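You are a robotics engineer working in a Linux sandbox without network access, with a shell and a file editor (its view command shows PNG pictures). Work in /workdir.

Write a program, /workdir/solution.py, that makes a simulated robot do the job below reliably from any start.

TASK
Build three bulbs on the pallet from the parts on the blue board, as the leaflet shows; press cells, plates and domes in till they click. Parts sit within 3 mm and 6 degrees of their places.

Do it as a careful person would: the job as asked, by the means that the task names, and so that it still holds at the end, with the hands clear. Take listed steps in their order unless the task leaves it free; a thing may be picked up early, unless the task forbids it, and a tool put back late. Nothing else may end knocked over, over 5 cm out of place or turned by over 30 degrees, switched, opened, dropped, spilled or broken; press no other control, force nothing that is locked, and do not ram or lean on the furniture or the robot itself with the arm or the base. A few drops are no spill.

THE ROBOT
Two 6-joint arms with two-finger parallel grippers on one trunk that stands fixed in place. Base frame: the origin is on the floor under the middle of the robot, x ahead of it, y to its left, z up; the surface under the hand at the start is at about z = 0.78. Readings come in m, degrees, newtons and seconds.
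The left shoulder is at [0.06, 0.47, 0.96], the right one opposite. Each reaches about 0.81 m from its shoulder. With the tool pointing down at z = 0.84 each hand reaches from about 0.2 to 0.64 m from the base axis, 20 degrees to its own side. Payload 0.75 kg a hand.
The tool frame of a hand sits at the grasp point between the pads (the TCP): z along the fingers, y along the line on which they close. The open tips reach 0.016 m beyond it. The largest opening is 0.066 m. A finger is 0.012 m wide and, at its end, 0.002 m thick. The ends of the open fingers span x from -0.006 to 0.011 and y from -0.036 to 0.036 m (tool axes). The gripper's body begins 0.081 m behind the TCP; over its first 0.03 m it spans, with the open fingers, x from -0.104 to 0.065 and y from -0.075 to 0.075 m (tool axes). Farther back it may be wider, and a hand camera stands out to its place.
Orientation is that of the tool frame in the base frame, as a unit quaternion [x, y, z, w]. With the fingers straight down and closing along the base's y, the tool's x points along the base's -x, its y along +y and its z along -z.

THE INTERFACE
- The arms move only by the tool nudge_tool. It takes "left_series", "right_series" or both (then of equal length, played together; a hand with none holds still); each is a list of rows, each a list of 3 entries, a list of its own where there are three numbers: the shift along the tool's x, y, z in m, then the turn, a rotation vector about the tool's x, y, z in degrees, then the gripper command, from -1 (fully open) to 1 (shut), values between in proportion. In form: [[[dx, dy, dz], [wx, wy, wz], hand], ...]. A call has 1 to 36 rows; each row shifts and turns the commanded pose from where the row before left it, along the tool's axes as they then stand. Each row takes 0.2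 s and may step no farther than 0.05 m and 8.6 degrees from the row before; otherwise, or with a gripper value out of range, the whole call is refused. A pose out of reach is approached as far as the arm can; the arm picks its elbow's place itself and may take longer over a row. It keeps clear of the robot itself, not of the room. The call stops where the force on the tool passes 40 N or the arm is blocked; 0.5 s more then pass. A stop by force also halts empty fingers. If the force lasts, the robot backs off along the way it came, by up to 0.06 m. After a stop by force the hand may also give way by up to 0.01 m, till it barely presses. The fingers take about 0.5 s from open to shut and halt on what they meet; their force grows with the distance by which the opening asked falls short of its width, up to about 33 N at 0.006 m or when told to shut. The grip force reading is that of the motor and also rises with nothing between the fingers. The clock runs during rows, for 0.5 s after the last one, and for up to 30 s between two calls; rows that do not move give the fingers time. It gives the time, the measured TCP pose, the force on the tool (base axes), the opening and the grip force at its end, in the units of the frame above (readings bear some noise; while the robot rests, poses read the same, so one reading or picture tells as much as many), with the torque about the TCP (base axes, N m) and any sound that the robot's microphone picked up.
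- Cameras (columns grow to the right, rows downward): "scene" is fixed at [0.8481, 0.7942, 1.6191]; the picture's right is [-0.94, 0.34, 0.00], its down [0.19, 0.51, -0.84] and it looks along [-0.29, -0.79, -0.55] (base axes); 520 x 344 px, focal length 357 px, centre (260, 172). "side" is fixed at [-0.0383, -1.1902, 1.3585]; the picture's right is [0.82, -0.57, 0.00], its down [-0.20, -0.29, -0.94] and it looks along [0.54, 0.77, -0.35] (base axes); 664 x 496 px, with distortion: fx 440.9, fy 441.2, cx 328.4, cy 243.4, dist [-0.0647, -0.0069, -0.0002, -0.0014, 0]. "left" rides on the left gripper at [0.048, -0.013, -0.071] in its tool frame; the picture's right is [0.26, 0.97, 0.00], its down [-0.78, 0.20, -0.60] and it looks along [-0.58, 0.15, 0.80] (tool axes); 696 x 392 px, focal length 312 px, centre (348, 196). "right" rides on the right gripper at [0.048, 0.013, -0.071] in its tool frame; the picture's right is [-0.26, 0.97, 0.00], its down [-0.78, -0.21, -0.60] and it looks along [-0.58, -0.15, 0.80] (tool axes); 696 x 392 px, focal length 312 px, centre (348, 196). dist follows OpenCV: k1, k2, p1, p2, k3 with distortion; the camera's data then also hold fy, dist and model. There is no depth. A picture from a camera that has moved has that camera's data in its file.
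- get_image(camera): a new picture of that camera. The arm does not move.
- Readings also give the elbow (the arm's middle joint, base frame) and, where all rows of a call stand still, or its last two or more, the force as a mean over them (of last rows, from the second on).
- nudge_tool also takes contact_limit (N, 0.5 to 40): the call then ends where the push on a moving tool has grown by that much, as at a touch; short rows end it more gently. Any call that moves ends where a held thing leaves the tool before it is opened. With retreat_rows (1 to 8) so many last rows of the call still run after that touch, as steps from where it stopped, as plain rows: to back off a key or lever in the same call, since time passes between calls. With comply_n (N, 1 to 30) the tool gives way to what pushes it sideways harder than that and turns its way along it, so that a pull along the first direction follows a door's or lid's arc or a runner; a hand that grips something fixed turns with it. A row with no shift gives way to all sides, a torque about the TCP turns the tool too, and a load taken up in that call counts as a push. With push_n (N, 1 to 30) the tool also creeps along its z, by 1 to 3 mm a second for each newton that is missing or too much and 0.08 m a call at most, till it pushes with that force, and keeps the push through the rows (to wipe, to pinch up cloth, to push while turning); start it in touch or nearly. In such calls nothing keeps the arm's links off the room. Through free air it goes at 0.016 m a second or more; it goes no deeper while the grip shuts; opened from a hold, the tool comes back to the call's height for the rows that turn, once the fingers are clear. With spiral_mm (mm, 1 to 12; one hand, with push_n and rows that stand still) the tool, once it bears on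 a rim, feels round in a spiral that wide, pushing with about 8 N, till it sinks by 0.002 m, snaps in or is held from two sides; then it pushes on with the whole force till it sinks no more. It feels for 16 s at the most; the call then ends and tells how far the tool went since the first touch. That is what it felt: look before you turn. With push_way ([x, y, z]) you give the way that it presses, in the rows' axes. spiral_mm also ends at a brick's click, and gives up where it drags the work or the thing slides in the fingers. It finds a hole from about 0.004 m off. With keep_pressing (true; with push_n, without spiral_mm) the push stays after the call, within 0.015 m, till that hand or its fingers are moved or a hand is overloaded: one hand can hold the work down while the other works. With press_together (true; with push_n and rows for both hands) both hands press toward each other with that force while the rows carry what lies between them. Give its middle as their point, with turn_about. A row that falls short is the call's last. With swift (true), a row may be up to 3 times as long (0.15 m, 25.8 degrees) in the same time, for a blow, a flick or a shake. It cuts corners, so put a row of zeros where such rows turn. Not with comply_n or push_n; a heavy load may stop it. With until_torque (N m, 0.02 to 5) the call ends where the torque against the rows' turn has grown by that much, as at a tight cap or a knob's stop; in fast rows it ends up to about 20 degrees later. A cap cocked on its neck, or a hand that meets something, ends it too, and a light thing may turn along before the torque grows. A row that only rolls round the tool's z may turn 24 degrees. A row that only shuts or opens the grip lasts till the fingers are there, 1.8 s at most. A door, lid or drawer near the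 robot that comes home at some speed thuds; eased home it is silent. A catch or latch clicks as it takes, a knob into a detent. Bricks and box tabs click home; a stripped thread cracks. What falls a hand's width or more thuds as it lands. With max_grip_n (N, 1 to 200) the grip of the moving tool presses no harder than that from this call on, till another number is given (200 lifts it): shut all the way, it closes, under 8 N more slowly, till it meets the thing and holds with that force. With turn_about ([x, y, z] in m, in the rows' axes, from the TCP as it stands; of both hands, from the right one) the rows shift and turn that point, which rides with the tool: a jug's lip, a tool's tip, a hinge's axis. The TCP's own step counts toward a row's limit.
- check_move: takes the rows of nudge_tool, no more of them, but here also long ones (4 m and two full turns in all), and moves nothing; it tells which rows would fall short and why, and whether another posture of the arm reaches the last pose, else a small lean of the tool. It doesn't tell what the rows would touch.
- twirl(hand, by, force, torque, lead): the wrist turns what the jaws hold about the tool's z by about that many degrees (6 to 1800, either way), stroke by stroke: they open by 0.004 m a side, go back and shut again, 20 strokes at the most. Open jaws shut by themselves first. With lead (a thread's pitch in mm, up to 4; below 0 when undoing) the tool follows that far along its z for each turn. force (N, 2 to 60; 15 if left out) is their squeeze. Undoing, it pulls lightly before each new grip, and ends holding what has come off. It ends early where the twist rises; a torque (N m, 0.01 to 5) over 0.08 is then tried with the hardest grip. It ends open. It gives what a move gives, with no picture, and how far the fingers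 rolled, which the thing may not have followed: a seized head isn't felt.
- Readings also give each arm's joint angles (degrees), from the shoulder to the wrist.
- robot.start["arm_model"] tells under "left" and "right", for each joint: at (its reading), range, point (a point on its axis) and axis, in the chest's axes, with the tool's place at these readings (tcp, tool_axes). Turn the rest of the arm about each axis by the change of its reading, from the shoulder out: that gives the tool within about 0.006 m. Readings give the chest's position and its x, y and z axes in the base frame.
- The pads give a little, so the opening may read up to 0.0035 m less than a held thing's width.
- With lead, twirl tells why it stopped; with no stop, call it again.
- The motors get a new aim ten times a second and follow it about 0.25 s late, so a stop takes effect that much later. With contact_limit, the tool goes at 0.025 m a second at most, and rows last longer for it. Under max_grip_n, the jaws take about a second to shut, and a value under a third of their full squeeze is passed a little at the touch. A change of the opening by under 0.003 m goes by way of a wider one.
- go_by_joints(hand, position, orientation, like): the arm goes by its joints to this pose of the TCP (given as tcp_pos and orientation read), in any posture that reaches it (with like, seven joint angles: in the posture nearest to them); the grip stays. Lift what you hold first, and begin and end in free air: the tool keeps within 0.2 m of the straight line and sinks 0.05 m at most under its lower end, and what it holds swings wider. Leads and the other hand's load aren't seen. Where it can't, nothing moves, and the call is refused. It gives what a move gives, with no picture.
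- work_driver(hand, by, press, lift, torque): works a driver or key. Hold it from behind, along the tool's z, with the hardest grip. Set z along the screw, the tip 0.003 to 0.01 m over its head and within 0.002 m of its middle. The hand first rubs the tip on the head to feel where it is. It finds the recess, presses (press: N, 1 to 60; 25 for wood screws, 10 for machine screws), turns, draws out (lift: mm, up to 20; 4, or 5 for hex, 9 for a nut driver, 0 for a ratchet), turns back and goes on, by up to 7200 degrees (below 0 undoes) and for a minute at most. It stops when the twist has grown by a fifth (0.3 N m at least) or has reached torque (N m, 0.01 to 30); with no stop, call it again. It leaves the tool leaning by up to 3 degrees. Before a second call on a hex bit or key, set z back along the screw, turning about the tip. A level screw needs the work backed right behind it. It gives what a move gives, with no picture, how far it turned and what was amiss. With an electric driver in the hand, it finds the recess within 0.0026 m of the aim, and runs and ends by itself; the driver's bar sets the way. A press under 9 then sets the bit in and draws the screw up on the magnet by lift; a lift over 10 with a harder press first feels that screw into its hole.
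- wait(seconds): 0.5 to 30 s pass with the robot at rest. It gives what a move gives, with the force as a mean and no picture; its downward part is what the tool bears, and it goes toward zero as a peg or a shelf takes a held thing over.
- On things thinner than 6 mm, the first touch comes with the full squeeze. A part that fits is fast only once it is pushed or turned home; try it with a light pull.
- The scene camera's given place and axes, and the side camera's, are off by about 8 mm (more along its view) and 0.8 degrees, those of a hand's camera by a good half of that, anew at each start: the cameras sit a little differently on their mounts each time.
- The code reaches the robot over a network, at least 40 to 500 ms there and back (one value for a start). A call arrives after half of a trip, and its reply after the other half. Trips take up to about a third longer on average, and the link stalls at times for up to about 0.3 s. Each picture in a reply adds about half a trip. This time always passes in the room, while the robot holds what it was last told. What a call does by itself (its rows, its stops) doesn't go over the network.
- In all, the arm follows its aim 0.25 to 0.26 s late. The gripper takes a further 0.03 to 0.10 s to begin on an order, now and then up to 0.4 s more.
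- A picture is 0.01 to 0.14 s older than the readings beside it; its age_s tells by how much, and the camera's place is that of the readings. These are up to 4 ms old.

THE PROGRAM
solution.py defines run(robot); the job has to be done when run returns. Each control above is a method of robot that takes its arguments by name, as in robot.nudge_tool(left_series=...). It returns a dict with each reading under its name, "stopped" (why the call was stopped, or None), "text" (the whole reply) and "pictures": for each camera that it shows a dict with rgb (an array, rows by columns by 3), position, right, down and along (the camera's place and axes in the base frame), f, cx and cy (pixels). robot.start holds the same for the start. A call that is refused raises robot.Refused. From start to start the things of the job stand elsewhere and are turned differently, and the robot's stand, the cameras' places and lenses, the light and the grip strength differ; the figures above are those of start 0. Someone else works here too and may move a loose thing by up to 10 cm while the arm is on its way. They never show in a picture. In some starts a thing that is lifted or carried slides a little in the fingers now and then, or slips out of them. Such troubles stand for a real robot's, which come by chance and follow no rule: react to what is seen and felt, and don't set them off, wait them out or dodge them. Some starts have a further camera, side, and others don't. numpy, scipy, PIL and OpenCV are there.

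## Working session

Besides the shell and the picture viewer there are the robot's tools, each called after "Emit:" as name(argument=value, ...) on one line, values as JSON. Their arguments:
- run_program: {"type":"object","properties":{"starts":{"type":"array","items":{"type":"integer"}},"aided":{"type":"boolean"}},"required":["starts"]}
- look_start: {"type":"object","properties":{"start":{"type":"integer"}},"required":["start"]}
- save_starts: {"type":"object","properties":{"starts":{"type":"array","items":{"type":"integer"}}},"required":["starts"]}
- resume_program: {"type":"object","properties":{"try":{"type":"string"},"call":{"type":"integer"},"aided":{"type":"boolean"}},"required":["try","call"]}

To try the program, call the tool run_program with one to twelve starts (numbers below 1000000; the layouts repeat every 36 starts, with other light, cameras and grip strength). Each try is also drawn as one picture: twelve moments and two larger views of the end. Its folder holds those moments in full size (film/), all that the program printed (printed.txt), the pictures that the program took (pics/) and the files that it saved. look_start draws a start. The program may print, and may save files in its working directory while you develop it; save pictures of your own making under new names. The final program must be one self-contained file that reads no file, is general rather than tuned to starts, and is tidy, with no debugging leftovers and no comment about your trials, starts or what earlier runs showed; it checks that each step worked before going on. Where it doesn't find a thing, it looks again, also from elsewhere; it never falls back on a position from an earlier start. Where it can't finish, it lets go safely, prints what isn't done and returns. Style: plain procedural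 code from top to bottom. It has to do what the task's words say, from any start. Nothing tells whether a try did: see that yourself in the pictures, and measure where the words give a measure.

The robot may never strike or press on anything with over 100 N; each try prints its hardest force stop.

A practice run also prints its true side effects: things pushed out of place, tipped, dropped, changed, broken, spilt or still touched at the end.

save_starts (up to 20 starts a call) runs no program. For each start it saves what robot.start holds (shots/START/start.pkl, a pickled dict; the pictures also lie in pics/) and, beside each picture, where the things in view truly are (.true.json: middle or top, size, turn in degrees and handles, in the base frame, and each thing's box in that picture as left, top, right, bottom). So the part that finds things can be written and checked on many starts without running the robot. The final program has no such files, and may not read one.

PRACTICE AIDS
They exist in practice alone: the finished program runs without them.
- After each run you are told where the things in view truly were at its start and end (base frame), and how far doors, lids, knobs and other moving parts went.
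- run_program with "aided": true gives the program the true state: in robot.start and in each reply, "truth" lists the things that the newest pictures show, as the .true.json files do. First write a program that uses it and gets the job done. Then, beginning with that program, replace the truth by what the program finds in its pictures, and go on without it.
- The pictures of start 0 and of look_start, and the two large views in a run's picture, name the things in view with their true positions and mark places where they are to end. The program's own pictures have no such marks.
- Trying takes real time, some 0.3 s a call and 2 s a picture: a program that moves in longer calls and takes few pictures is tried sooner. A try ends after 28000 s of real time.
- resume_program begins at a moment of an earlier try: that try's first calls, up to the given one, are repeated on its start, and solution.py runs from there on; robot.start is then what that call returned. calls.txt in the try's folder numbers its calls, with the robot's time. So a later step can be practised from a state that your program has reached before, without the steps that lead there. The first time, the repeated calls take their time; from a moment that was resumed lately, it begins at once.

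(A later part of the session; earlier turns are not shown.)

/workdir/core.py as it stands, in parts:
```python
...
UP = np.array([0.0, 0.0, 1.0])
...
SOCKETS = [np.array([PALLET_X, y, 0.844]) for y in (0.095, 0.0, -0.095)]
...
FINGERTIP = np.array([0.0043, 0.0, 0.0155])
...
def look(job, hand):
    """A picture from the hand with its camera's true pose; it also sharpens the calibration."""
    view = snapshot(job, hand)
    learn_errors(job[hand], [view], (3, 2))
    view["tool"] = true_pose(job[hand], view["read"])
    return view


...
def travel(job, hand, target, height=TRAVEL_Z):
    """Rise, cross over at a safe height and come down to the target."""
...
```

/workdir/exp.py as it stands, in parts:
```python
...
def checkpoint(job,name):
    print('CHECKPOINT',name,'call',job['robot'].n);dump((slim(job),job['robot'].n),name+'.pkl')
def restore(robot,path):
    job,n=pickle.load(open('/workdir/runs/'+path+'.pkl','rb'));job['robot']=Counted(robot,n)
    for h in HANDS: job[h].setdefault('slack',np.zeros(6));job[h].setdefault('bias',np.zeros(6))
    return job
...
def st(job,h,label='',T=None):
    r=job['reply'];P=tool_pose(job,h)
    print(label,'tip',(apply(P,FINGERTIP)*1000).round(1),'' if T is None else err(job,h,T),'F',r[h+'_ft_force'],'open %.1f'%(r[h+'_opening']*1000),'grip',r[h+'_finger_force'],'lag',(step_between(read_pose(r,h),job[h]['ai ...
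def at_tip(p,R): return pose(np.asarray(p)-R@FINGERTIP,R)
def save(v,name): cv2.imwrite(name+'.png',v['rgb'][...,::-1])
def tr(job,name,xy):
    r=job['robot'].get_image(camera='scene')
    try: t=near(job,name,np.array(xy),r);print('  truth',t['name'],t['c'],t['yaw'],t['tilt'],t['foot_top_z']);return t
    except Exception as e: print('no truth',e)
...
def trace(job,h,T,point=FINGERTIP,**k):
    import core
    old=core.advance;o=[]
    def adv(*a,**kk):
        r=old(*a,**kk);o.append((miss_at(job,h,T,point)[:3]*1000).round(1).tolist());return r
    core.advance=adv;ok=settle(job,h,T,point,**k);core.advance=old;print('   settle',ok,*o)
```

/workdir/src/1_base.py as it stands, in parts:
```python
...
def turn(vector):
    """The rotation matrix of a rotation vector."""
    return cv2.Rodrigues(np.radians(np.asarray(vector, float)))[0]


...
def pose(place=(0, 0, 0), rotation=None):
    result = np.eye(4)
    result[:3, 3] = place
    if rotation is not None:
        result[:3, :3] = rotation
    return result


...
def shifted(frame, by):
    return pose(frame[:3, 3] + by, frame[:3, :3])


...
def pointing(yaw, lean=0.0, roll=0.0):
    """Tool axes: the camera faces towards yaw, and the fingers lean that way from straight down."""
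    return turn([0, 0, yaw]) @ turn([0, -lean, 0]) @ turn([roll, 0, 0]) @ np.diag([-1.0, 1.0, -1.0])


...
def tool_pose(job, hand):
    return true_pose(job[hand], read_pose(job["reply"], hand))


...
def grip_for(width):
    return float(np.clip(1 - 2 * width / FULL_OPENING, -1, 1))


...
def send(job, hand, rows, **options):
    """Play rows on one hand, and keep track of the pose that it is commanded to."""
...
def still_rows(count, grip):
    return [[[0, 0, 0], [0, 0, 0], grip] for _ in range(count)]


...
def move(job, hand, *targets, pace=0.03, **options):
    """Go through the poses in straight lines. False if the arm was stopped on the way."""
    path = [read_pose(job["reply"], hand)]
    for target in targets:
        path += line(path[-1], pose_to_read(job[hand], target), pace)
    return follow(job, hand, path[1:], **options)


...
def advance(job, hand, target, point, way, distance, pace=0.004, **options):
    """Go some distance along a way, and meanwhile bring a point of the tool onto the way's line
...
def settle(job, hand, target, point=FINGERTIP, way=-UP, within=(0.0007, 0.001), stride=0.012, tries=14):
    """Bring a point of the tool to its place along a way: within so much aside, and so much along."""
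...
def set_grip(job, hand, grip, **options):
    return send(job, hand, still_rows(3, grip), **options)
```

```bash
cd /workdir && cat exp.py build.sh && cat solution.py && cat rect.py geo.py mont.py tab.py plot.py | head -200
```

```text
"""helpers for experiments"""
from core import *
import pickle,core
np.set_printoptions(precision=4,suppress=True,linewidth=160)
def slim(job): return {k:v for k,v in job.items() if k not in('robot',)}
def dump(o,n): pickle.dump(o,open(n,'wb'))
def things(job,r=None):
    r=r or job['robot'].start
    if 'b0' not in job: job['b0']=np.array([t for t in job['robot'].start['truth'] if t['name']=='blue kit board'][0]['centre'][:2]+[0])
    return [dict(t,c=np.array(t['centre'])-job['b0']) for t in r['truth'] if t['name'] in('white housing','wired cell','light plate','opal dome')]
def near(job,name,xy,r=None):
    return min([t for t in things(job,r) if name in t['name']],key=lambda t:np.linalg.norm(t['c'][:2]-xy[:2]))
def err(job,h,T):
    s=step_between(T,tool_pose(job,h));return np.r_[s[:3]*1000,s[3:]].round(1)
def rows_between(a,b,g,pace):
    P=[a]+line(a,b,pace);return [row_between(p,q,g) for p,q in zip(P,P[1:])]
def jog(job,h,step,n=1,still=0,**k):
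    a=job[h];return send(job,h,rows_between(a['aim'],nudged(a['aim'],step),a['grip'],max(np.linalg.norm(step[:3])/n*1.01,0.004))+still_rows(still,a['grip']),**k)
def fix(job,h,T,gain=1,still=0):
    return jog(job,h,gain*step_between(read_pose(job['reply'],h),pose_to_read(job[h],T)),still=still)

class Counted:
    """robot proxy: counts calls, logs sounds"""
    def __init__(s,robot,n=0): s.r=robot;s.n=n;s.start=robot.start;s.verbose=False
    def __getattr__(s,k):
        if k=='Refused': return s.r.Refused
        f=getattr(s.r,k)
        def g(**a):
            r=f(**a);s.n+=1
            if r.get('stopped') or s.verbose or any('sound' in q or 'heard' in q for q in r):
                print('   call',s.n,k,{q:v for q,v in a.items() if 'series' not in q},'stopped:',r.get('stopped'),{q:v for q,v in r.items() if 'sound' in q or 'heard' in q})
            return r
        return g
def checkpoint(job,name):
    print('CHECKPOINT',name,'call',job['robot'].n);dump((slim(job),job['robot'].n),name+'.pkl')
def restore(robot,path):
    job,n=pickle.load(open('/workdir/runs/'+path+'.pkl','rb'));job['robot']=Counted(robot,n)
    for h in HANDS: job[h].setdefault('slack',np.zeros(6));job[h].setdefault('bias',np.zeros(6))
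    return job
def settle0(job,h,T,tol=.0007,tz=.002,n=6):
    for i in range(n):
        e=step_between(tool_pose(job,h),T)
        if np.linalg.norm(e[:2])<tol and abs(e[2])<tz: break
        fix(job,h,T,.8)
def st(job,h,label='',T=None):
    r=job['reply'];P=tool_pose(job,h)
    print(label,'tip',(apply(P,FINGERTIP)*1000).round(1),'' if T is None else err(job,h,T),'F',r[h+'_ft_force'],'open %.1f'%(r[h+'_opening']*1000),'grip',r[h+'_finger_force'],'lag',(step_between(read_pose(r,h),job[h]['aim'])[:3]*1000).round(1))
def at_tip(p,R): return pose(np.asarray(p)-R@FINGERTIP,R)
def save(v,name): cv2.imwrite(name+'.png',v['rgb'][...,::-1])
def tr(job,name,xy):
    r=job['robot'].get_image(camera='scene')
    try: t=near(job,name,np.array(xy),r);print('  truth',t['name'],t['c'],t['yaw'],t['tilt'],t['foot_top_z']);return t
    except Exception as e: print('no truth',e)
def jac(arm,read):
    ax,pt=linkage(arm,read)
    return np.array([np.r_[np.radians(cross(a,read[:3,3]-p)),a] for a,p in zip(ax,pt)]).T
def trace(job,h,T,point=FINGERTIP,**k):
    import core
    old=core.advance;o=[]
    def adv(*a,**kk):
        r=old(*a,**kk);o.append((miss_at(job,h,T,point)[:3]*1000).round(1).tolist());return r
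    core.advance=adv;ok=settle(job,h,T,point,**k);core.advance=old;print('   settle',ok,*o)
#!/bin/sh
cd /workdir; python3 - <<'P'
import glob
open('core.py','w').write('\n\n\n'.join(open(f).read().strip('\n') for f in sorted(glob.glob('src/*.py')))+'\n')
P
import sys; sys.path.insert(0,'/workdir')
from exp import *
import core
def cart(job,h,T,mode):
    arm=job[h];tr=[];sz=0
    for i in range(14):
        m=miss_at(job,h,T,FINGERTIP);tr.append(m[:3]*1000)
        if abs(m[2])<.001 and np.linalg.norm(m[:2])<.0007: break
        dz=0 if abs(m[2])<.001 else np.clip(.7*m[2],-.008,.008)
        if dz and i and abs(tr[-1][2]-tr[-2][2])<.4: dz+=np.sign(dz)*.002
        lat=np.r_[m[:2],0]*.65;read=read_pose(job['reply'],h)
        if mode=='B': step=np.r_[lat+[0,0,dz],.3*m[3:]]
        else:
            z=read[:3,2];rot=np.degrees(cross(z,lat)/.215)*.7
            if np.linalg.norm(m[3:]-rot)>1: rot=rot*0
            step=np.r_[lat+[0,0,dz],rot+.2*m[3:]]
        jog(job,h,step,n=int(abs(dz)/.004)+1,still=1)
    return np.array(tr)
def joint(job,h,T):
    tr=[];old=core.advance
    def adv(*a,**k):
        r=old(*a,**k);tr.append(miss_at(job,h,T,FINGERTIP)[:3]*1000);return r
    tr.append(miss_at(job,h,T,FINGERTIP)[:3]*1000)
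    core.advance=adv;settle(job,h,T,stride=.008,tries=13);core.advance=old;return np.array(tr)
def run(robot):
    robot=Counted(robot)
    job={'robot':robot,'reply':robot.start}
    for h in HANDS: job[h]=new_arm(robot.start,h)
    h='right';arm=job[h];L=[]
    for rad,lean in((.33,0),(.45,0),(.52,0),(.57,0),(.6,20),(.66,33),(.66,45)):
      for mode in 'ABC':
        yaw=45;p=arm['shoulder']+turn([0,0,yaw])@[rad,0,-.06];T=pose(p,pointing(yaw,lean))
        move(job,h,shifted(T,np.array([-.05,-.04,.08])));move(job,h,shifted(T,.06*UP),shifted(T,.025*UP))
        t=joint(job,h,T) if mode=='A' else cart(job,h,T,mode)
        low=t[t[:,2]>-9];L.append((rad,lean,mode,t))
        print(rad,lean,'%.3f'%posture(arm,T)[0],mode,'n',len(t)-1,'lat',np.linalg.norm(low[:,:2],axis=1).round(1),'z',low[:,2].round(1))
from exp import *
import geo
def rect(v,o,ex,ey,w,h,res,grid=0.01,gam=1):
    """image on the plane through o; w=(x0,x1) h=(y0,y1)"""
    X,Y=np.meshgrid(np.arange(w[0],w[1],res),np.arange(h[1],h[0],-res))
    uv=project(v,o+X[...,None]*ex+Y[...,None]*ey).astype(np.float32)
    im=cv2.remap(v['rgb'],uv,None,cv2.INTER_CUBIC);im=(255*(im/255.)**gam).astype(np.uint8)
    for x in np.arange(np.ceil(w[0]/grid),w[1]/grid)*grid:
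        for y in np.arange(np.ceil(h[0]/grid),h[1]/grid)*grid:
            cv2.drawMarker(im,(int(round((x-w[0])/res)),int(round((h[1]-y)/res))),(255,0,0) if abs(x)+abs(y)>1e-6 else (255,255,0),cv2.MARKER_CROSS,5)
    return im
def side(v,o,w,h,res,**k):
    d=o-v['frame'][:3,3];ex=unit(cross(d,UP));return rect(v,o,ex,UP,w,h,res,**k)
import numpy as np, cv2, pickle
from dev import *
def load(run):
    log=pickle.load(open(f'/workdir/runs/{run}/log.pkl','rb')); out=[]; last=None; cmd={}
    for k,a,r in log:
        if k=='pic':
            out.append(dict(cam=a,pic=r['pictures'][a],r=last,truth=r.get('truth'),cmd=cmd.get(a)))
        else:
            last=r
            if k=='nudge': cmd[a[0]]=a[3]
    return log[0][2],out
def camera(pic):
    R=np.array([pic['right'],pic['down'],pic['along']]).T
    u,s,v=np.linalg.svd(R)
    return dict(p=np.array(pic['position']),R=u@v,f=pic['f'],c=np.array([pic['cx'],pic['cy']]))
def proj(cam,P):
    X=(P-cam['p'])@cam['R']
    return X[...,:2]/np.maximum(X[...,2:],1e-3)*cam['f']+cam['c']-0.5
def back(cam,uv,z):
    uv=np.asarray(uv,float)
    d=np.concatenate([(uv+0.5-cam['c'])/cam['f'],np.ones(uv.shape[:-1]+(1,))],-1)@cam['R'].T
    return cam['p']+d*((z-cam['p'][2])/d[...,2:])
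def ortho(cam,rgb,x0,x1,y0,y1,z,res=0.001):
    X,Y=np.meshgrid(np.arange(x1,x0,-res),np.arange(y1,y0,-res),indexing='ij')
    uv=proj(cam,np.stack([X,Y,np.full_like(X,z)],-1)).astype(np.float32)
    return cv2.remap(rgb,uv[...,0],uv[...,1],cv2.INTER_CUBIC)
def circ(c,r,n=60):
    a=np.arange(n)*2*np.pi/n
    return np.array(c)+r*np.stack([np.cos(a),np.sin(a),0*a],-1)
def tile(ims,cols,out):
    H=max(a.shape[0] for a in ims);W=max(a.shape[1] for a in ims)
    rows=(len(ims)+cols-1)//cols
    M=np.zeros((rows*H,cols*W,3),np.uint8)
    for i,a in enumerate(ims): M[i//cols*H:i//cols*H+a.shape[0],i%cols*W:i%cols*W+a.shape[1]]=a
    cv2.imwrite(out,M[...,::-1])
import cv2,sys,numpy as np
def mont(files,out,cols=2,s=1.0,rot=False):
    ims=[]
    for f in files:
        a=cv2.imread(f)
        if rot: a=cv2.rotate(a,cv2.ROTATE_180)
        a=cv2.resize(a,None,fx=s,fy=s,interpolation=cv2.INTER_CUBIC if s>1 else cv2.INTER_AREA)
        cv2.putText(a,f.split('/')[-1][:-4],(3,14),0,0.5,(0,255,255),1); ims.append(a)
    H=max(a.shape[0] for a in ims);W=max(a.shape[1] for a in ims)
    rows=(len(ims)+cols-1)//cols
    M=np.zeros((rows*H,cols*W,3),np.uint8)
    for i,a in enumerate(ims): M[i//cols*H:i//cols*H+a.shape[0],i%cols*W:i%cols*W+a.shape[1]]=a
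    cv2.imwrite(out,M)
if __name__=='__main__':
    mont(sys.argv[4:],sys.argv[1],int(sys.argv[2]),float(sys.argv[3]))
import json,glob,sys,pickle
def truth(s):
    out=[]
    for f in sorted(glob.glob(f'shots/{s}/pics/*.true.json')):
        for t in json.load(open(f))['things']:
            if not any(t['name']==o['name'] and t['centre']==o['centre'] for o in out): out.append(t)
    return out
if __name__=='__main__':
  for s in range(int(sys.argv[1]),int(sys.argv[2])):
    T=truth(s)
    st=pickle.load(open(f'shots/{s}/start.pkl','rb'))
    print('==',s,list(st['pictures']), st['left_tcp_pos'],st['right_tcp_pos'],st['chest position'])
    for n in ['bulb pallet','blue kit board','bulb leaflet','white housing','wired cell','light plate','opal dome']:
        print('  ',n[-7:],' | '.join('%.3f %.3f %.3f y%d t%d'%(*t['centre'],t['yaw'],t['tilt']) for t in T if t['name']==n))
    o=[t['name'] for t in T if t['name'] not in ['bulb pallet','blue kit board','bulb leaflet','white housing','wired cell','light plate','opal dome']]
    if o: print(o)
import numpy as np,cv2
def panel(series,xl,yl,title='',W=400,H=300,lines=False):
    im=np.full((H,W,3),255,np.uint8)
    f=lambda x,y:(int((x-xl[0])/(xl[1]-xl[0])*W),int(H-(y-yl[0])/(yl[1]-yl[0])*H))
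    cv2.line(im,f(xl[0],0),f(xl[1],0),(200,200,200));cv2.line(im,f(0,yl[0]),f(0,yl[1]),(200,200,200))
    cols=[(200,0,0),(0,150,0),(0,0,220),(200,120,0),(150,0,150),(0,150,150),(0,0,0)]
    for k,(x,y) in enumerate(series):
        P=[f(a,b) for a,b in zip(x,y)]
        for i,p in enumerate(P):
            cv2.circle(im,p,2,cols[k%7],-1)
            if lines and i: cv2.line(im,P[i-1],p,cols[k%7])
    cv2.putText(im,'%s x%s y%s'%(title,xl,yl),(3,12),0,.4,(0,0,0));cv2.rectangle(im,(0,0),(W-1,H-1),(0,0,0))
    return im
```

```bash
cd /workdir && ls runs start0 start0/pics v | head -120; cat runs/019_start0/solution.py 2>/dev/null || ls runs/019_start0 runs/018_start0
```

```text
runs:
002_start1
004_start0
005_start0
005_start17
005_start3
005_start8
006_start0
007_start0
008_start0
009_start0
009_start3
010_start0
011_start0
011_start3
012_start0
013_start0
014_start0
015_start0
016_start0
016_start3
017_start0
018_start0
019_start0
020_start17

start0:
pics

start0/pics:
000_left.json
000_left.png
000_right.json
000_right.png
000_scene.json
000_scene.png
000_side.json
000_side.png

v:
a.png
b.png
import sys; sys.path.insert(0,'/workdir')
from exp import *
def run(robot):
    job=restore(robot,'018_start0/pushed');robot=job['robot']
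    h='right';arm=job[h]
    T=tool_pose(job,h)
    move(job,h,T);set_grip(job,h,grip_for(.026));move(job,h,shifted(T,UP*.07),pace=.01);tr(job,'cell',SOCKETS[0]);tr(job,'housing',SOCKETS[0])
    R=pointing(45,0);c=np.array([-.07,-.225,.797])
    G=at_tip(c+UP*.005,R)
    travel(job,h,shifted(G,UP*.03),.95);trace(job,h,G,within=(.001,.001));st(job,h,'at',G)
    set_grip(job,h,1.0,max_grip_n=200);st(job,h,'shut',G);save(look(job,h),'a0');tr(job,'plate',c)
    move(job,h,shifted(G,UP*.05),pace=.02);t=tr(job,'plate',c);save(look(job,h),'a1')
    foot=np.array([FINGERTIP[0],0,FINGERTIP[2]+.005])
    R=pointing(48,0)
    P=pose(np.array([.0585,.095,.888])-R@foot,R);print(posture(arm,P))
    travel(job,h,shifted(P,UP*.03),.93);save(look(job,h),'a2');t=tr(job,'plate',SOCKETS[0])
    trace(job,h,P,foot);st(job,h,'over',P);save(look(job,h),'a3');t=tr(job,'plate',SOCKETS[0])
    checkpoint(job,'over')
    for k in range(6):
        advance(job,h,P,foot,-UP,.004,free=k<1);st(job,h,'down',P);t=tr(job,'plate',SOCKETS[0])
    tr(job,'housing',SOCKETS[0]);save(look(job,h),'a4')
    checkpoint(job,'down')
    for f in(8,12,16,20,25):
        r=send(job,h,still_rows(8,1.0),push_n=f);st(job,h,'pushed %d'%f,P);t=tr(job,'plate',SOCKETS[0])
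        if 'heard' in r: break
    checkpoint(job,'pushed');save(look(job,h),'a5')
```

View /workdir/start0/pics/000_scene.png

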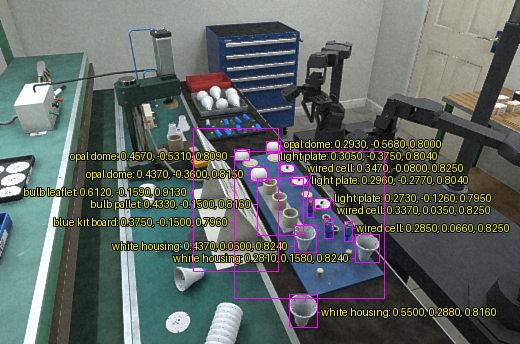

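View /workdir/start0/pics/000_right.png

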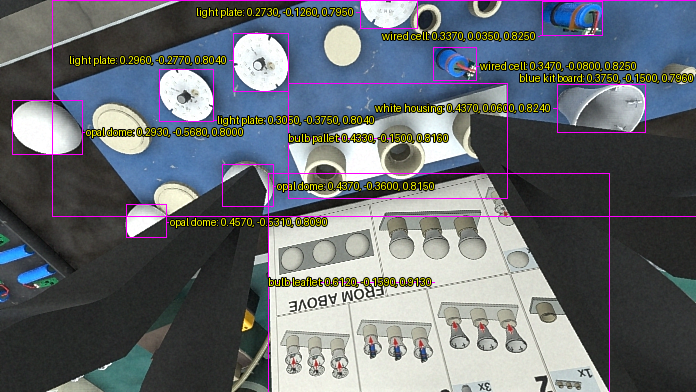

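```bash
cd /workdir && cat runs/018_start0/solution.py; cat runs/018_start0/printed.txt | head -60; cat runs/017_start0/solution.py
```

```text
import sys; sys.path.insert(0,'/workdir')
from exp import *
def run(robot):
    job=restore(robot,'017_start0/looked');robot=job['robot']
    h='right';arm=job[h]
    R=pointing(59,0);c=np.array([-.028,.07,.788])-.0015*turn([0,0,59])[:,0]
    G=at_tip(c+UP*.048,R)
    arm['grip']=grip_for(.036)
    travel(job,h,shifted(G,UP*.045),.92);n=robot.n;settle(job,h,G,within=(.001,.002));st(job,h,'at %d'%(robot.n-n),G)
    set_grip(job,h,1.0,max_grip_n=200);st(job,h,'shut',G);save(look(job,h),'a0');tr(job,'cell',c)
    move(job,h,shifted(G,UP*.12),pace=.02);t=tr(job,'cell',c);save(look(job,h),'a1')
    foot=np.array([FINGERTIP[0],0,FINGERTIP[2]+.048])
    P=pose(np.array([.058,.095,.825])-R@foot,R);print(posture(arm,P))
    move(job,h,shifted(P,UP*.085),pace=.02);settle(job,h,shifted(P,UP*.07),foot,within=(.002,.004));save(look(job,h),'a2');t=tr(job,'cell',SOCKETS[0])
    n=robot.n;settle(job,h,shifted(P,UP*.002),foot);st(job,h,'over %d'%(robot.n-n),P);save(look(job,h),'a3');t=tr(job,'cell',SOCKETS[0])
    checkpoint(job,'over')
    for k in range(12):
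        advance(job,h,P,foot,-UP,.004,free=k<3);st(job,h,'down',P);t=tr(job,'cell',SOCKETS[0])
    tr(job,'housing',SOCKETS[0]);save(look(job,h),'a4')
    checkpoint(job,'down')
    r=send(job,h,still_rows(15,1.0),push_n=20);st(job,h,'pushed',P);print(r['text'][-400:]);t=tr(job,'cell',SOCKETS[0])
    checkpoint(job,'pushed');save(look(job,h),'a5')
at 13 tip [-29.   68.2 835.1] [-0.1 -0.4 -1.  -0.5  0.4 -0.1] F [-0.6, 0.6, -1.1] open 36.0 grip 0.0 lag [ 5.7 -0.9  4.2]
shut tip [-28.4  68.5 835.1] [ 0.4 -0.1 -0.9 -0.3  0.3 -0.2] F [1.3, 2.0, -0.1] open 17.1 grip 33.0 lag [ 5.2 -1.2  4.1]
  truth wired cell [-0.028  0.07   0.825] 59.0 1 [0.788, 0.862]
  truth wired cell [-0.026  0.072  0.945] 60.0 1 [0.908, 0.982]
(np.float64(0.5776542325499976), -5.344074627581531e-16, 85.18080517304925, -10.571882982549976)
  truth wired cell [0.059 0.097 0.933] 59.0 1 [0.896, 0.97]
over 14 tip [ 59.4  97.2 876.3] [ 1.4  2.1  3.4  0.5 -0.1 -0.2] F [6.7, 7.1, 0.0] open 17.1 grip 32.9 lag [ 1.6  1.8 12.5]
  truth wired cell [0.06  0.099 0.866] 59.0 1 [0.829, 0.903]
CHECKPOINT over call 150
down tip [ 57.   93.7 867.8] [-0.9 -1.3 -5.2 -0.3  0.4 -0.2] F [6.0, 5.9, -0.4] open 17.1 grip 33.1 lag [1.1 1.3 7.2]
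  truth wired cell [0.058 0.095 0.857] 59.0 1 [0.82, 0.894]
down tip [ 56.9  94.  865.2] [-1.1 -1.  -7.8 -0.1  0.2 -0.2] F [2.5, 2.0, -0.5] open 17.1 grip 33.0 lag [1.8 1.4 3.1]
  truth wired cell [0.058 0.095 0.855] 59.0 1 [0.818, 0.892]
down tip [ 57.   93.9 864.6] [-0.9 -1.1 -8.4 -0.1  0.2 -0.2] F [-3.7, -5.1, -1.0] open 17.1 grip 33.4 lag [ 2.7  1.7 -0.3]
  truth wired cell [0.058 0.095 0.854] 59.0 1 [0.817, 0.891]
down tip [ 58.7  95.4 860.3] [  0.8   0.4 -12.7  -0.2   0.2  -0.1] F [-2.3, -1.8, 1.2] open 17.1 grip 32.9 lag [1.8 0.6 0. ]
  truth wired cell [0.06  0.097 0.85 ] 59.0 0 [0.813, 0.887]
down tip [ 58.9  95.7 855.9] [  1.    0.8 -17.2  -0.4   0.3  -0.1] F [-5.5, -7.6, -0.3] open 17.1 grip 32.7 lag [2.8 0.7 0.2]
  truth wired cell [0.06  0.097 0.845] 59.0 0 [0.808, 0.882]
down tip [ 58.9  95.9 853.3] [  1.    1.  -19.8  -0.5   0.4   0. ] F [-4.0, -5.6, 0.0] open 17.1 grip 32.6 lag [ 3.6  0.2 -1.8]
  truth wired cell [0.06  0.097 0.843] 59.0 0 [0.806, 0.88]
down tip [ 58.9  95.9 851.9] [  1.    1.1 -21.2  -0.6   0.5   0.2] F [-8.0, -9.3, 3.2] open 16.8 grip 33.0 lag [ 4.8 -0.7 -3. ]
  truth wired cell [0.06  0.097 0.841] 60.0 1 [0.804, 0.878]
down tip [ 59.   96.  851.9] [  1.1   1.2 -21.2  -0.6   0.6   0.2] F [-7.9, -9.0, 4.4] open 16.8 grip 33.1 lag [ 5.9 -1.8 -4.4]
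  truth wired cell [0.06  0.097 0.841] 60.0 1 [0.804, 0.878]
down tip [ 59.   96.1 851.9] [  1.2   1.3 -21.2  -0.6   0.6   0. ] F [-7.5, -9.9, 4.4] open 16.8 grip 32.6 lag [ 6.  -1.9 -4.4]
  truth wired cell [0.06  0.097 0.841] 60.0 1 [0.804, 0.878]
down tip [ 59.2  96.1 851.9] [  1.3   1.3 -21.2  -0.6   0.6   0. ] F [-3.8, -4.0, 5.7] open 16.8 grip 32.7 lag [ 6.  -1.9 -4.4]
  truth wired cell [0.06  0.097 0.841] 60.0 1 [0.804, 0.878]
down tip [ 59.4  96.4 851.8] [  1.5   1.6 -21.3  -0.6   0.6   0.2] F [-0.9, -0.4, 7.1] open 16.8 grip 33.6 lag [ 5.8 -2.2 -4.3]
  truth wired cell [0.06  0.097 0.841] 60.0 1 [0.804, 0.878]
down tip [ 59.4  96.3 851.8] [  1.5   1.5 -21.3  -0.5   0.5   0.2] F [-1.1, -0.6, 7.7] open 16.8 grip 33.0 lag [ 5.9 -2.  -4.4]
  truth wired cell [0.06  0.098 0.841] 59.0 1 [0.804, 0.878]
  truth white housing [0.059 0.096 0.85 ] -84.0 1 [0.813, 0.886]
CHECKPOINT down call 176
   call 177 nudge_tool {'push_n': 20} stopped: None {'heard': 'snap'}
pushed tip [ 59.8  96.5 850.8] [  1.8   1.6 -22.2  -0.1   0.1   0.1] F [-8.2, -7.0, 21.9] open 16.8 grip 32.8 lag [0. 0. 0.]
: [-6.19, -5.68, 18.49]
right_torque: [-0.29, 0.37, 0.0]
right_opening: 0.0168
right_finger_force: 32.8
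right_joint angles: [49.5, 50.3, 0.0, 47.8, -3.7, 82.0, -11.8]
right_elbow: [0.2341, -0.2661, 1.106]
right joints allow a turn about the tool's z of: [180.0, -160.0]
chest position: [-0.0003, -0.0001, 0.96]
chest axes: [[1.0, 0.0, 0.0006], [0.0, 1.0, 0.0002], [-0.0006, -0.0002, 1.0]]
heard: snap
  truth wired cell [0.06  0.098 0.84 ] 59.0 2 [0.803, 0.877]
CHECKPOINT pushed call 178
import sys; sys.path.insert(0,'/workdir')
from exp import *
def run(robot):
    job=restore(robot,'015_start0/housed');robot=job['robot']
    park(job,'left')
    h='right';arm=job[h]
    for i,(y,z,d) in enumerate(((-.04,.95,.2),(-.15,.95,.2),(-.04,.84,.2))):
        T=viewing_pose(arm,np.array([.19,y,z]),d,55,10);print(reachable(arm,T));travel(job,h,T,.95);save(snapshot(job,h),'l%d'%i)
    V=[]
    for sl,yaw in((5,40),(35,40)):
        travel(job,h,viewing_pose(arm,np.array([.058,.095,.87]),.15,sl,yaw),.97);V.append(look(job,h));save(V[-1],'h%d'%sl)
    c=np.array([-.028,.07,.825])
    for sl,yaw in((5,40),(40,40)):
        travel(job,h,viewing_pose(arm,c+[0,0,.02],.16,sl,yaw),.95);V.append(look(job,h));save(V[-1],'c%d'%sl)
    dump(V,'V.pkl');checkpoint(job,'looked')
```

```bash
cd /workdir && python3 mont.py v/a.png 2 1 runs/017_start0/h5.png runs/017_start0/h35.png runs/017_start0/c40.png runs/018_start0/a5.png runs/017_start0/l0.png runs/017_start0/l1.png
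```

```text
(no output)
```

View /workdir/v/a.png

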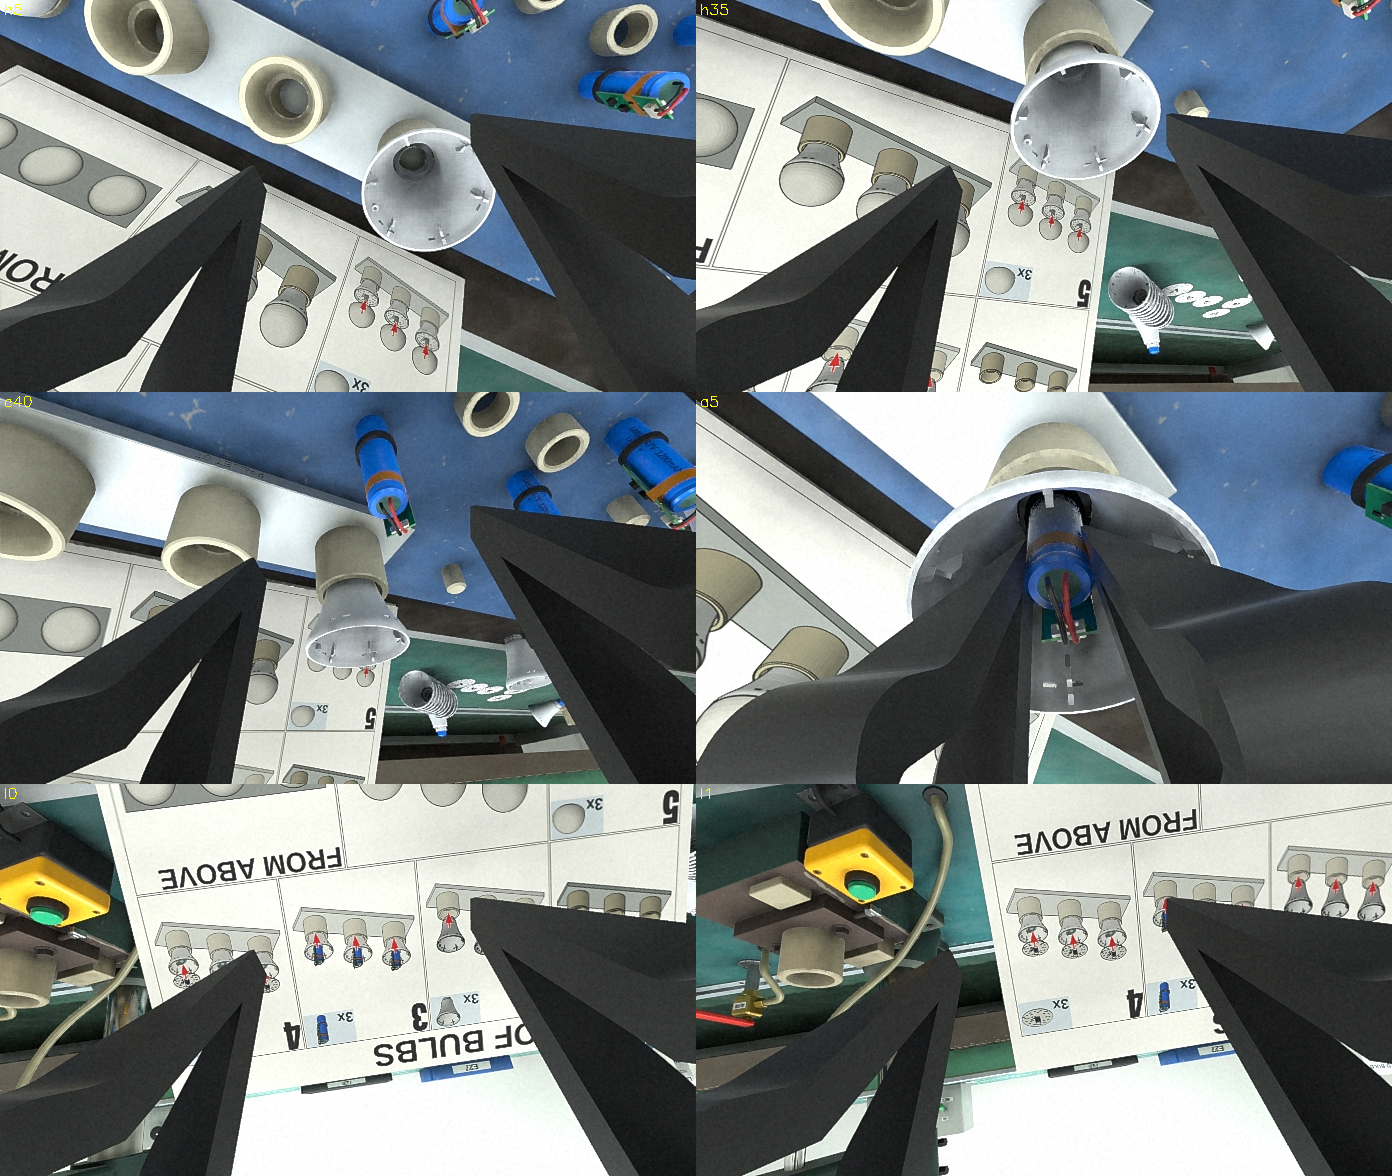

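```bash
cd /workdir && cat > solution.py <<'E'
import sys; sys.path.insert(0,'/workdir')
from exp import *
def run(robot):
    job=restore(robot,'017_start0/looked');robot=job['robot']
    h='right';arm=job[h]
    R=pointing(59,0);c=np.array([-.028,.07,.788])-.0015*turn([0,0,59])[:,0]
    H=.057
    G=at_tip(c+UP*H,R)
    arm['grip']=grip_for(.036)
    travel(job,h,shifted(G,UP*.035),.92);n=robot.n;settle(job,h,G,within=(.001,.0015),stride=.008);st(job,h,'at %d'%(robot.n-n),G)
    set_grip(job,h,1.0,max_grip_n=200);st(job,h,'shut',G)
    move(job,h,shifted(G,UP*.12),pace=.02);t=tr(job,'cell',c);save(look(job,h),'a1')
    foot=np.array([FINGERTIP[0],0,FINGERTIP[2]+H])
    P=pose(np.array([.058,.095,.812])-R@foot,R)
    move(job,h,shifted(P,UP*.1),pace=.02);move(job,h,shifted(P,UP*.045),pace=.01)
    checkpoint(job,'over')
    trace(job,h,P,foot,within=(.002,.003),stride=.008);st(job,h,'in',P);t=tr(job,'cell',SOCKETS[0])
    set_grip(job,h,grip_for(.023));st(job,h,'open',P);t=tr(job,'cell',SOCKETS[0])
    move(job,h,shifted(tool_pose(job,h),UP*.04),pace=.01);t=tr(job,'cell',SOCKETS[0]);tr(job,'housing',SOCKETS[0]);save(look(job,h),'a2')
    set_grip(job,h,1.0);checkpoint(job,'dropped')
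    Q=at_tip([.058,.095,.879],R)
    trace(job,h,Q,within=(.002,.003),stride=.008);st(job,h,'above',Q)
    for f in(6,10,14,18,22):
        r=send(job,h,still_rows(8,1.0),push_n=f);st(job,h,'pushed %d'%f,Q);t=tr(job,'cell',SOCKETS[0])
        if 'heard' in r: break
    move(job,h,shifted(Q,UP*.05),pace=.01);t=tr(job,'cell',SOCKETS[0]);tr(job,'housing',SOCKETS[0]);save(look(job,h),'a3')
    checkpoint(job,'celled')
    R=pointing(45,0);c=np.array([-.07,-.225,.797])
    G=at_tip(c+UP*.005,R);arm['grip']=grip_for(.03)
    travel(job,h,shifted(G,UP*.03),.95);trace(job,h,G,within=(.001,.001),stride=.008);st(job,h,'at',G)
    set_grip(job,h,1.0,max_grip_n=200);st(job,h,'shut',G);save(look(job,h),'b0');tr(job,'plate',c)
    move(job,h,shifted(G,UP*.05),pace=.02);t=tr(job,'plate',c);save(look(job,h),'b1')
    foot=np.array([FINGERTIP[0],0,FINGERTIP[2]+.005])
    R=pointing(48,0)
    P=pose(np.array([.0585,.095,.888])-R@foot,R)
    travel(job,h,shifted(P,UP*.03),.93);save(look(job,h),'b2');t=tr(job,'plate',SOCKETS[0])
    trace(job,h,P,foot,stride=.008);st(job,h,'over',P);save(look(job,h),'b3');t=tr(job,'plate',SOCKETS[0])
    checkpoint(job,'pover')
    for k in range(4):
        advance(job,h,P,foot,-UP,.004,free=k<1);st(job,h,'down',P);t=tr(job,'plate',SOCKETS[0])
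    for f in(8,12,16,20,25):
        r=send(job,h,still_rows(8,1.0),push_n=f);st(job,h,'pushed %d'%f,P);t=tr(job,'plate',SOCKETS[0])
        if 'heard' in r: break
    checkpoint(job,'ppushed');save(look(job,h),'b5')
E
```

```text
(no output)
```

Emit:
resume_program(try="017_start0", call=109, aided=true)

```text
start 0: the program ran to its end; ended at 208 s after 79 calls; force stops 0; side effects: bk plate3 is still touched; picture: runs/021_start0/film.png
truly, at the start (base frame, m): white housing middle [0.437, 0.06, 0.824], turned -90.0 degrees; white housing middle [0.55, 0.288, 0.816], turned -24.0 degrees; white housing middle [0.281, 0.158, 0.824], turned -33.0 degrees; wired cell middle [0.337, 0.035, 0.825], turned -16.0 degrees; light plate middle [0.273, -0.126, 0.795], turned 72.0 degrees; opal dome middle [0.437, -0.36, 0.815], turned -90.0 degrees; wired cell middle [0.285, 0.066, 0.825], turned -5.0 degrees; light plate middle [0.296, -0.277, 0.804], turned 16.0 degrees; opal dome middle [0.457, -0.531, 0.809], turned -35.0 degrees; wired cell middle [0.347, -0.08, 0.825], turned 59.0 degrees; light plate middle [0.305, -0.375, 0.804], turned 50.0 degrees; opal dome middle [0.293, -0.568, 0.8], turned 93.0 degrees; bulb pallet middle [0.433, -0.15, 0.816], turned -90.0 degrees; blue kit board middle [0.375, -0.15, 0.796], turned -90.0 degrees; bulb leaflet middle [0.612, -0.159, 0.913], turned -91.0 degrees
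truly, at the end (base frame, m): white housing middle [0.435, -0.054, 0.85], turned -85.0 degrees; white housing middle [0.55, 0.288, 0.816], turned -24.0 degrees; white housing middle [0.281, 0.158, 0.824], turned -33.0 degrees; wired cell middle [0.337, 0.035, 0.825], turned -16.0 degrees; light plate middle [0.273, -0.126, 0.795], turned 72.0 degrees; opal dome middle [0.437, -0.36, 0.815], turned -90.0 degrees; wired cell middle [0.285, 0.066, 0.825], turned -5.0 degrees; light plate middle [0.296, -0.277, 0.804], turned 16.0 degrees; opal dome middle [0.457, -0.531, 0.809], turned -35.0 degrees; wired cell middle [0.435, -0.053, 0.841], turned 60.0 degrees; light plate middle [0.436, -0.052, 0.887], turned 54.0 degrees; opal dome middle [0.293, -0.568, 0.8], turned 93.0 degrees; bulb pallet middle [0.433, -0.15, 0.816], turned -90.0 degrees; blue kit board middle [0.375, -0.15, 0.796], turned -90.0 degrees; bulb leaflet middle [0.612, -0.159, 0.913], turned -91.0 degrees; battery middle [0.799, -0.069, 0.789], turned 85.0 degrees
truly, parts that move: green press button slides from 0 (shut) to 5 (open) mm: -0 at the start, -0 to -0 on the way, -0 at the end
0.7, 1.0, 0.2] [0.3, -0.1, 0.4]
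at tip [ -70.3 -224.9  801.6] [-0.4  0.1 -0.4  0.1 -0.1  0. ] F [1.4, -0.6, 0.5] open 30.0 grip 0.0 lag [1. 2. 0.]
shut tip [ -69.8 -224.6  801.5] [ 0.1  0.3 -0.5  0.2 -0.3  0.2] F [1.9, 0.0, 1.3] open 9.0 grip 32.9 lag [0.5 1.7 0.1]
  truth light plate [-0.07  -0.225  0.805] 50.0 0 [0.797, 0.812]
  truth light plate [-0.072 -0.225  0.854] 50.0 0 [0.846, 0.862]
  truth light plate [0.061 0.095 0.916] 53.0 1 [0.907, 0.924]
   settle True [-1.1, 0.3, -13.7] [-0.7, 0.1, -7.4] [-0.4, 1.2, -1.4] [0.5, 0.6, -1.7] [-0.4, -0.1, 0.4]
over tip [ 59.   95.1 892.6] [ 0.7  0.3 -0.4 -0.6  0.7 -0.3] F [6.6, 7.4, 0.1] open 9.0 grip 33.6 lag [-1.   2.5 18. ]
  truth light plate [0.059 0.095 0.896] 53.0 1 [0.887, 0.904]
CHECKPOINT pover call 169
down tip [ 58.8  95.1 890.2] [ 0.5  0.2 -2.9 -0.5  0.6 -0.3] F [3.2, 5.0, -0.1] open 9.0 grip 32.8 lag [-0.9  2.6 16. ]
  truth light plate [0.059 0.095 0.893] 53.0 1 [0.885, 0.901]
down tip [ 58.9  95.1 884.9] [ 0.6  0.2 -8.1 -0.5  0.5 -0.3] F [3.0, 3.4, 0.2] open 9.0 grip 32.5 lag [-1.4  2.7 15.6]
  truth light plate [0.059 0.095 0.888] 53.0 1 [0.88, 0.896]
down tip [ 59.4  95.5 885. ] [ 1.   0.6 -8.  -0.3  0.2 -0.2] F [2.2, 2.3, 3.0] open 9.0 grip 33.3 lag [-1.7  1.9  7.3]
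  truth light plate [0.06  0.096 0.888] 53.0 1 [0.88, 0.896]
   call 176 nudge_tool {} stopped: None {'heard': 'snap'}
down tip [ 59.   95.4 883.8] [ 0.6  0.4 -9.2 -0.1  0.2 -0.2] F [4.9, 4.7, 6.6] open 9.0 grip 33.5 lag [-1.   1.5  5.1]
  truth light plate [0.059 0.095 0.887] 53.0 0 [0.879, 0.894]
pushed 8 tip [ 59.1  95.5 883.8] [ 0.6  0.4 -9.2  0.3 -0.2 -0.2] F [2.4, 3.6, 10.4] open 9.0 grip 32.4 lag [0. 0. 0.]
  truth light plate [0.059 0.095 0.886] 53.0 0 [0.879, 0.894]
pushed 12 tip [ 59.5  96.1 883.7] [ 0.9  1.  -9.2  0.5 -0.4 -0.2] F [1.1, 2.3, 13.0] open 9.0 grip 32.8 lag [0. 0. 0.]
  truth light plate [0.06  0.096 0.887] 53.0 1 [0.879, 0.895]
pushed 16 tip [ 60.4  97.1 883.7] [ 1.6  1.7 -9.2  1.1 -0.9 -0.1] F [-0.4, 0.6, 16.2] open 9.0 grip 33.3 lag [0. 0. 0.]
  truth light plate [0.06  0.097 0.887] 54.0 2 [0.878, 0.895]
pushed 20 tip [ 61.4  98.2 882.1] [  2.6   2.8 -10.7   1.6  -1.4  -0.2] F [-2.7, -1.8, 19.1] open 8.7 grip 32.8 lag [0. 0. 0.]
  truth light plate [0.061 0.097 0.887] 54.0 3 [0.878, 0.896]
pushed 25 tip [ 61.9  98.7 882. ] [  2.9   3.2 -10.8   1.9  -1.7  -0.2] F [-5.2, -3.8, 25.7] open 8.7 grip 33.9 lag [0. 0. 0.]
  truth light plate [0.061 0.098 0.887] 54.0 3 [0.878, 0.896]
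CHECKPOINT ppushed call 187
```

```bash
cd /workdir && head -32 runs/021_start0/printed.txt; cd runs/021_start0; python3 ../../mont.py ../../v/a.png 2 1 a1.png a2.png a3.png b0.png b2.png b5.png
```

```text
at 5 tip [-28.3  68.4 845.2] [ 0.6 -0.2  0.1 -0.4  0.5 -0.1] F [0.0, 0.4, 2.1] open 36.0 grip 0.1 lag [ 0.8 -1.8 -5. ]
shut tip [-27.9  68.1 845. ] [ 1.  -0.5 -0.  -0.4  0.4  0. ] F [0.9, -0.5, 3.1] open 17.1 grip 33.3 lag [ 0.4 -1.5 -4.9]
  truth wired cell [-0.03   0.068  0.943] 60.0 1 [0.906, 0.98]
CHECKPOINT over call 121
   settle True [-2.4, 1.1, -39.4] [-1.2, 0.5, -33.2] [-1.2, 0.3, -25.9] [-2.2, -0.6, -22.3] [-0.5, 0.4, -10.7] [0.7, 0.7, 0.8]
in tip [ 58.   94.7 868.2] [ 0.2 -0.2 -0.9 -0.4  0.7 -0.1] F [0.9, 0.2, 1.5] open 17.1 grip 32.9 lag [-1.  -0.5 -3.6]
  truth wired cell [0.059 0.096 0.848] 59.0 1 [0.811, 0.885]
open tip [ 56.3  94.1 864. ] [-1.5 -0.6 -5.1 -1.1  0.9  0.1] F [-0.5, -0.6, 1.1] open 23.1 grip 0.1 lag [ 0.7 -0.1  0.6]
  truth wired cell [0.058 0.096 0.841] 59.0 0 [0.805, 0.878]
  truth wired cell [0.058 0.096 0.841] 59.0 0 [0.805, 0.878]
  truth white housing [0.058 0.095 0.849] -86.0 0 [0.813, 0.885]
CHECKPOINT dropped call 135
   settle True [1.3, -1.8, -23.8] [0.7, -0.0, -13.5] [-1.6, 0.8, -9.5] [-2.0, -0.7, -2.7] [-1.3, 0.3, -0.5]
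above tip [ 59.3  94.7 879.5] [ 1.3 -0.2  0.4 -0.3  0.2 -0.1] F [0.6, 2.5, 1.4] open 0.0 grip 25.8 lag [ 1.4 -3.4 -3.2]
   call 141 nudge_tool {'push_n': 6} stopped: None {'heard': 'snap'}
pushed 6 tip [ 59.6  95.1 876.3] [ 1.6  0.1 -2.7 -0.  -0.  -0.2] F [0.2, 0.4, 7.3] open 0.0 grip 25.8 lag [0. 0. 0.]
  truth wired cell [0.058 0.097 0.84 ] 59.0 0 [0.803, 0.877]
  truth wired cell [0.058 0.096 0.84 ] 59.0 0 [0.803, 0.877]
  truth white housing [0.057 0.095 0.849] -86.0 0 [0.813, 0.885]
CHECKPOINT celled call 146
   settle True [0.8, -0.3, -23.4] [-1.2, 0.5, -15.5] [-2.0, 1.2, -7.9] [-0.1, 1.9, -1.2] [0.7, 1.0, 0.2] [0.3, -0.1, 0.4]
at tip [ -70.3 -224.9  801.6] [-0.4  0.1 -0.4  0.1 -0.1  0. ] F [1.4, -0.6, 0.5] open 30.0 grip 0.0 lag [1. 2. 0.]
shut tip [ -69.8 -224.6  801.5] [ 0.1  0.3 -0.5  0.2 -0.3  0.2] F [1.9, 0.0, 1.3] open 9.0 grip 32.9 lag [0.5 1.7 0.1]
  truth light plate [-0.07  -0.225  0.805] 50.0 0 [0.797, 0.812]
  truth light plate [-0.072 -0.225  0.854] 50.0 0 [0.846, 0.862]
  truth light plate [0.061 0.095 0.916] 53.0 1 [0.907, 0.924]
   settle True [-1.1, 0.3, -13.7] [-0.7, 0.1, -7.4] [-0.4, 1.2, -1.4] [0.5, 0.6, -1.7] [-0.4, -0.1, 0.4]
over tip [ 59.   95.1 892.6] [ 0.7  0.3 -0.4 -0.6  0.7 -0.3] F [6.6, 7.4, 0.1] open 9.0 grip 33.6 lag [-1.   2.5 18. ]
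  truth light plate [0.059 0.095 0.896] 53.0 1 [0.887, 0.904]
CHECKPOINT pover call 169
down tip [ 58.8  95.1 890.2] [ 0.5  0.2 -2.9 -0.5  0.6 -0.3] F [3.2, 5.0, -0.1] open 9.0 grip 32.8 lag [-0.9  2.6 16. ]
  truth light plate [0.059 0.095 0.893] 53.0 1 [0.885, 0.901]
```

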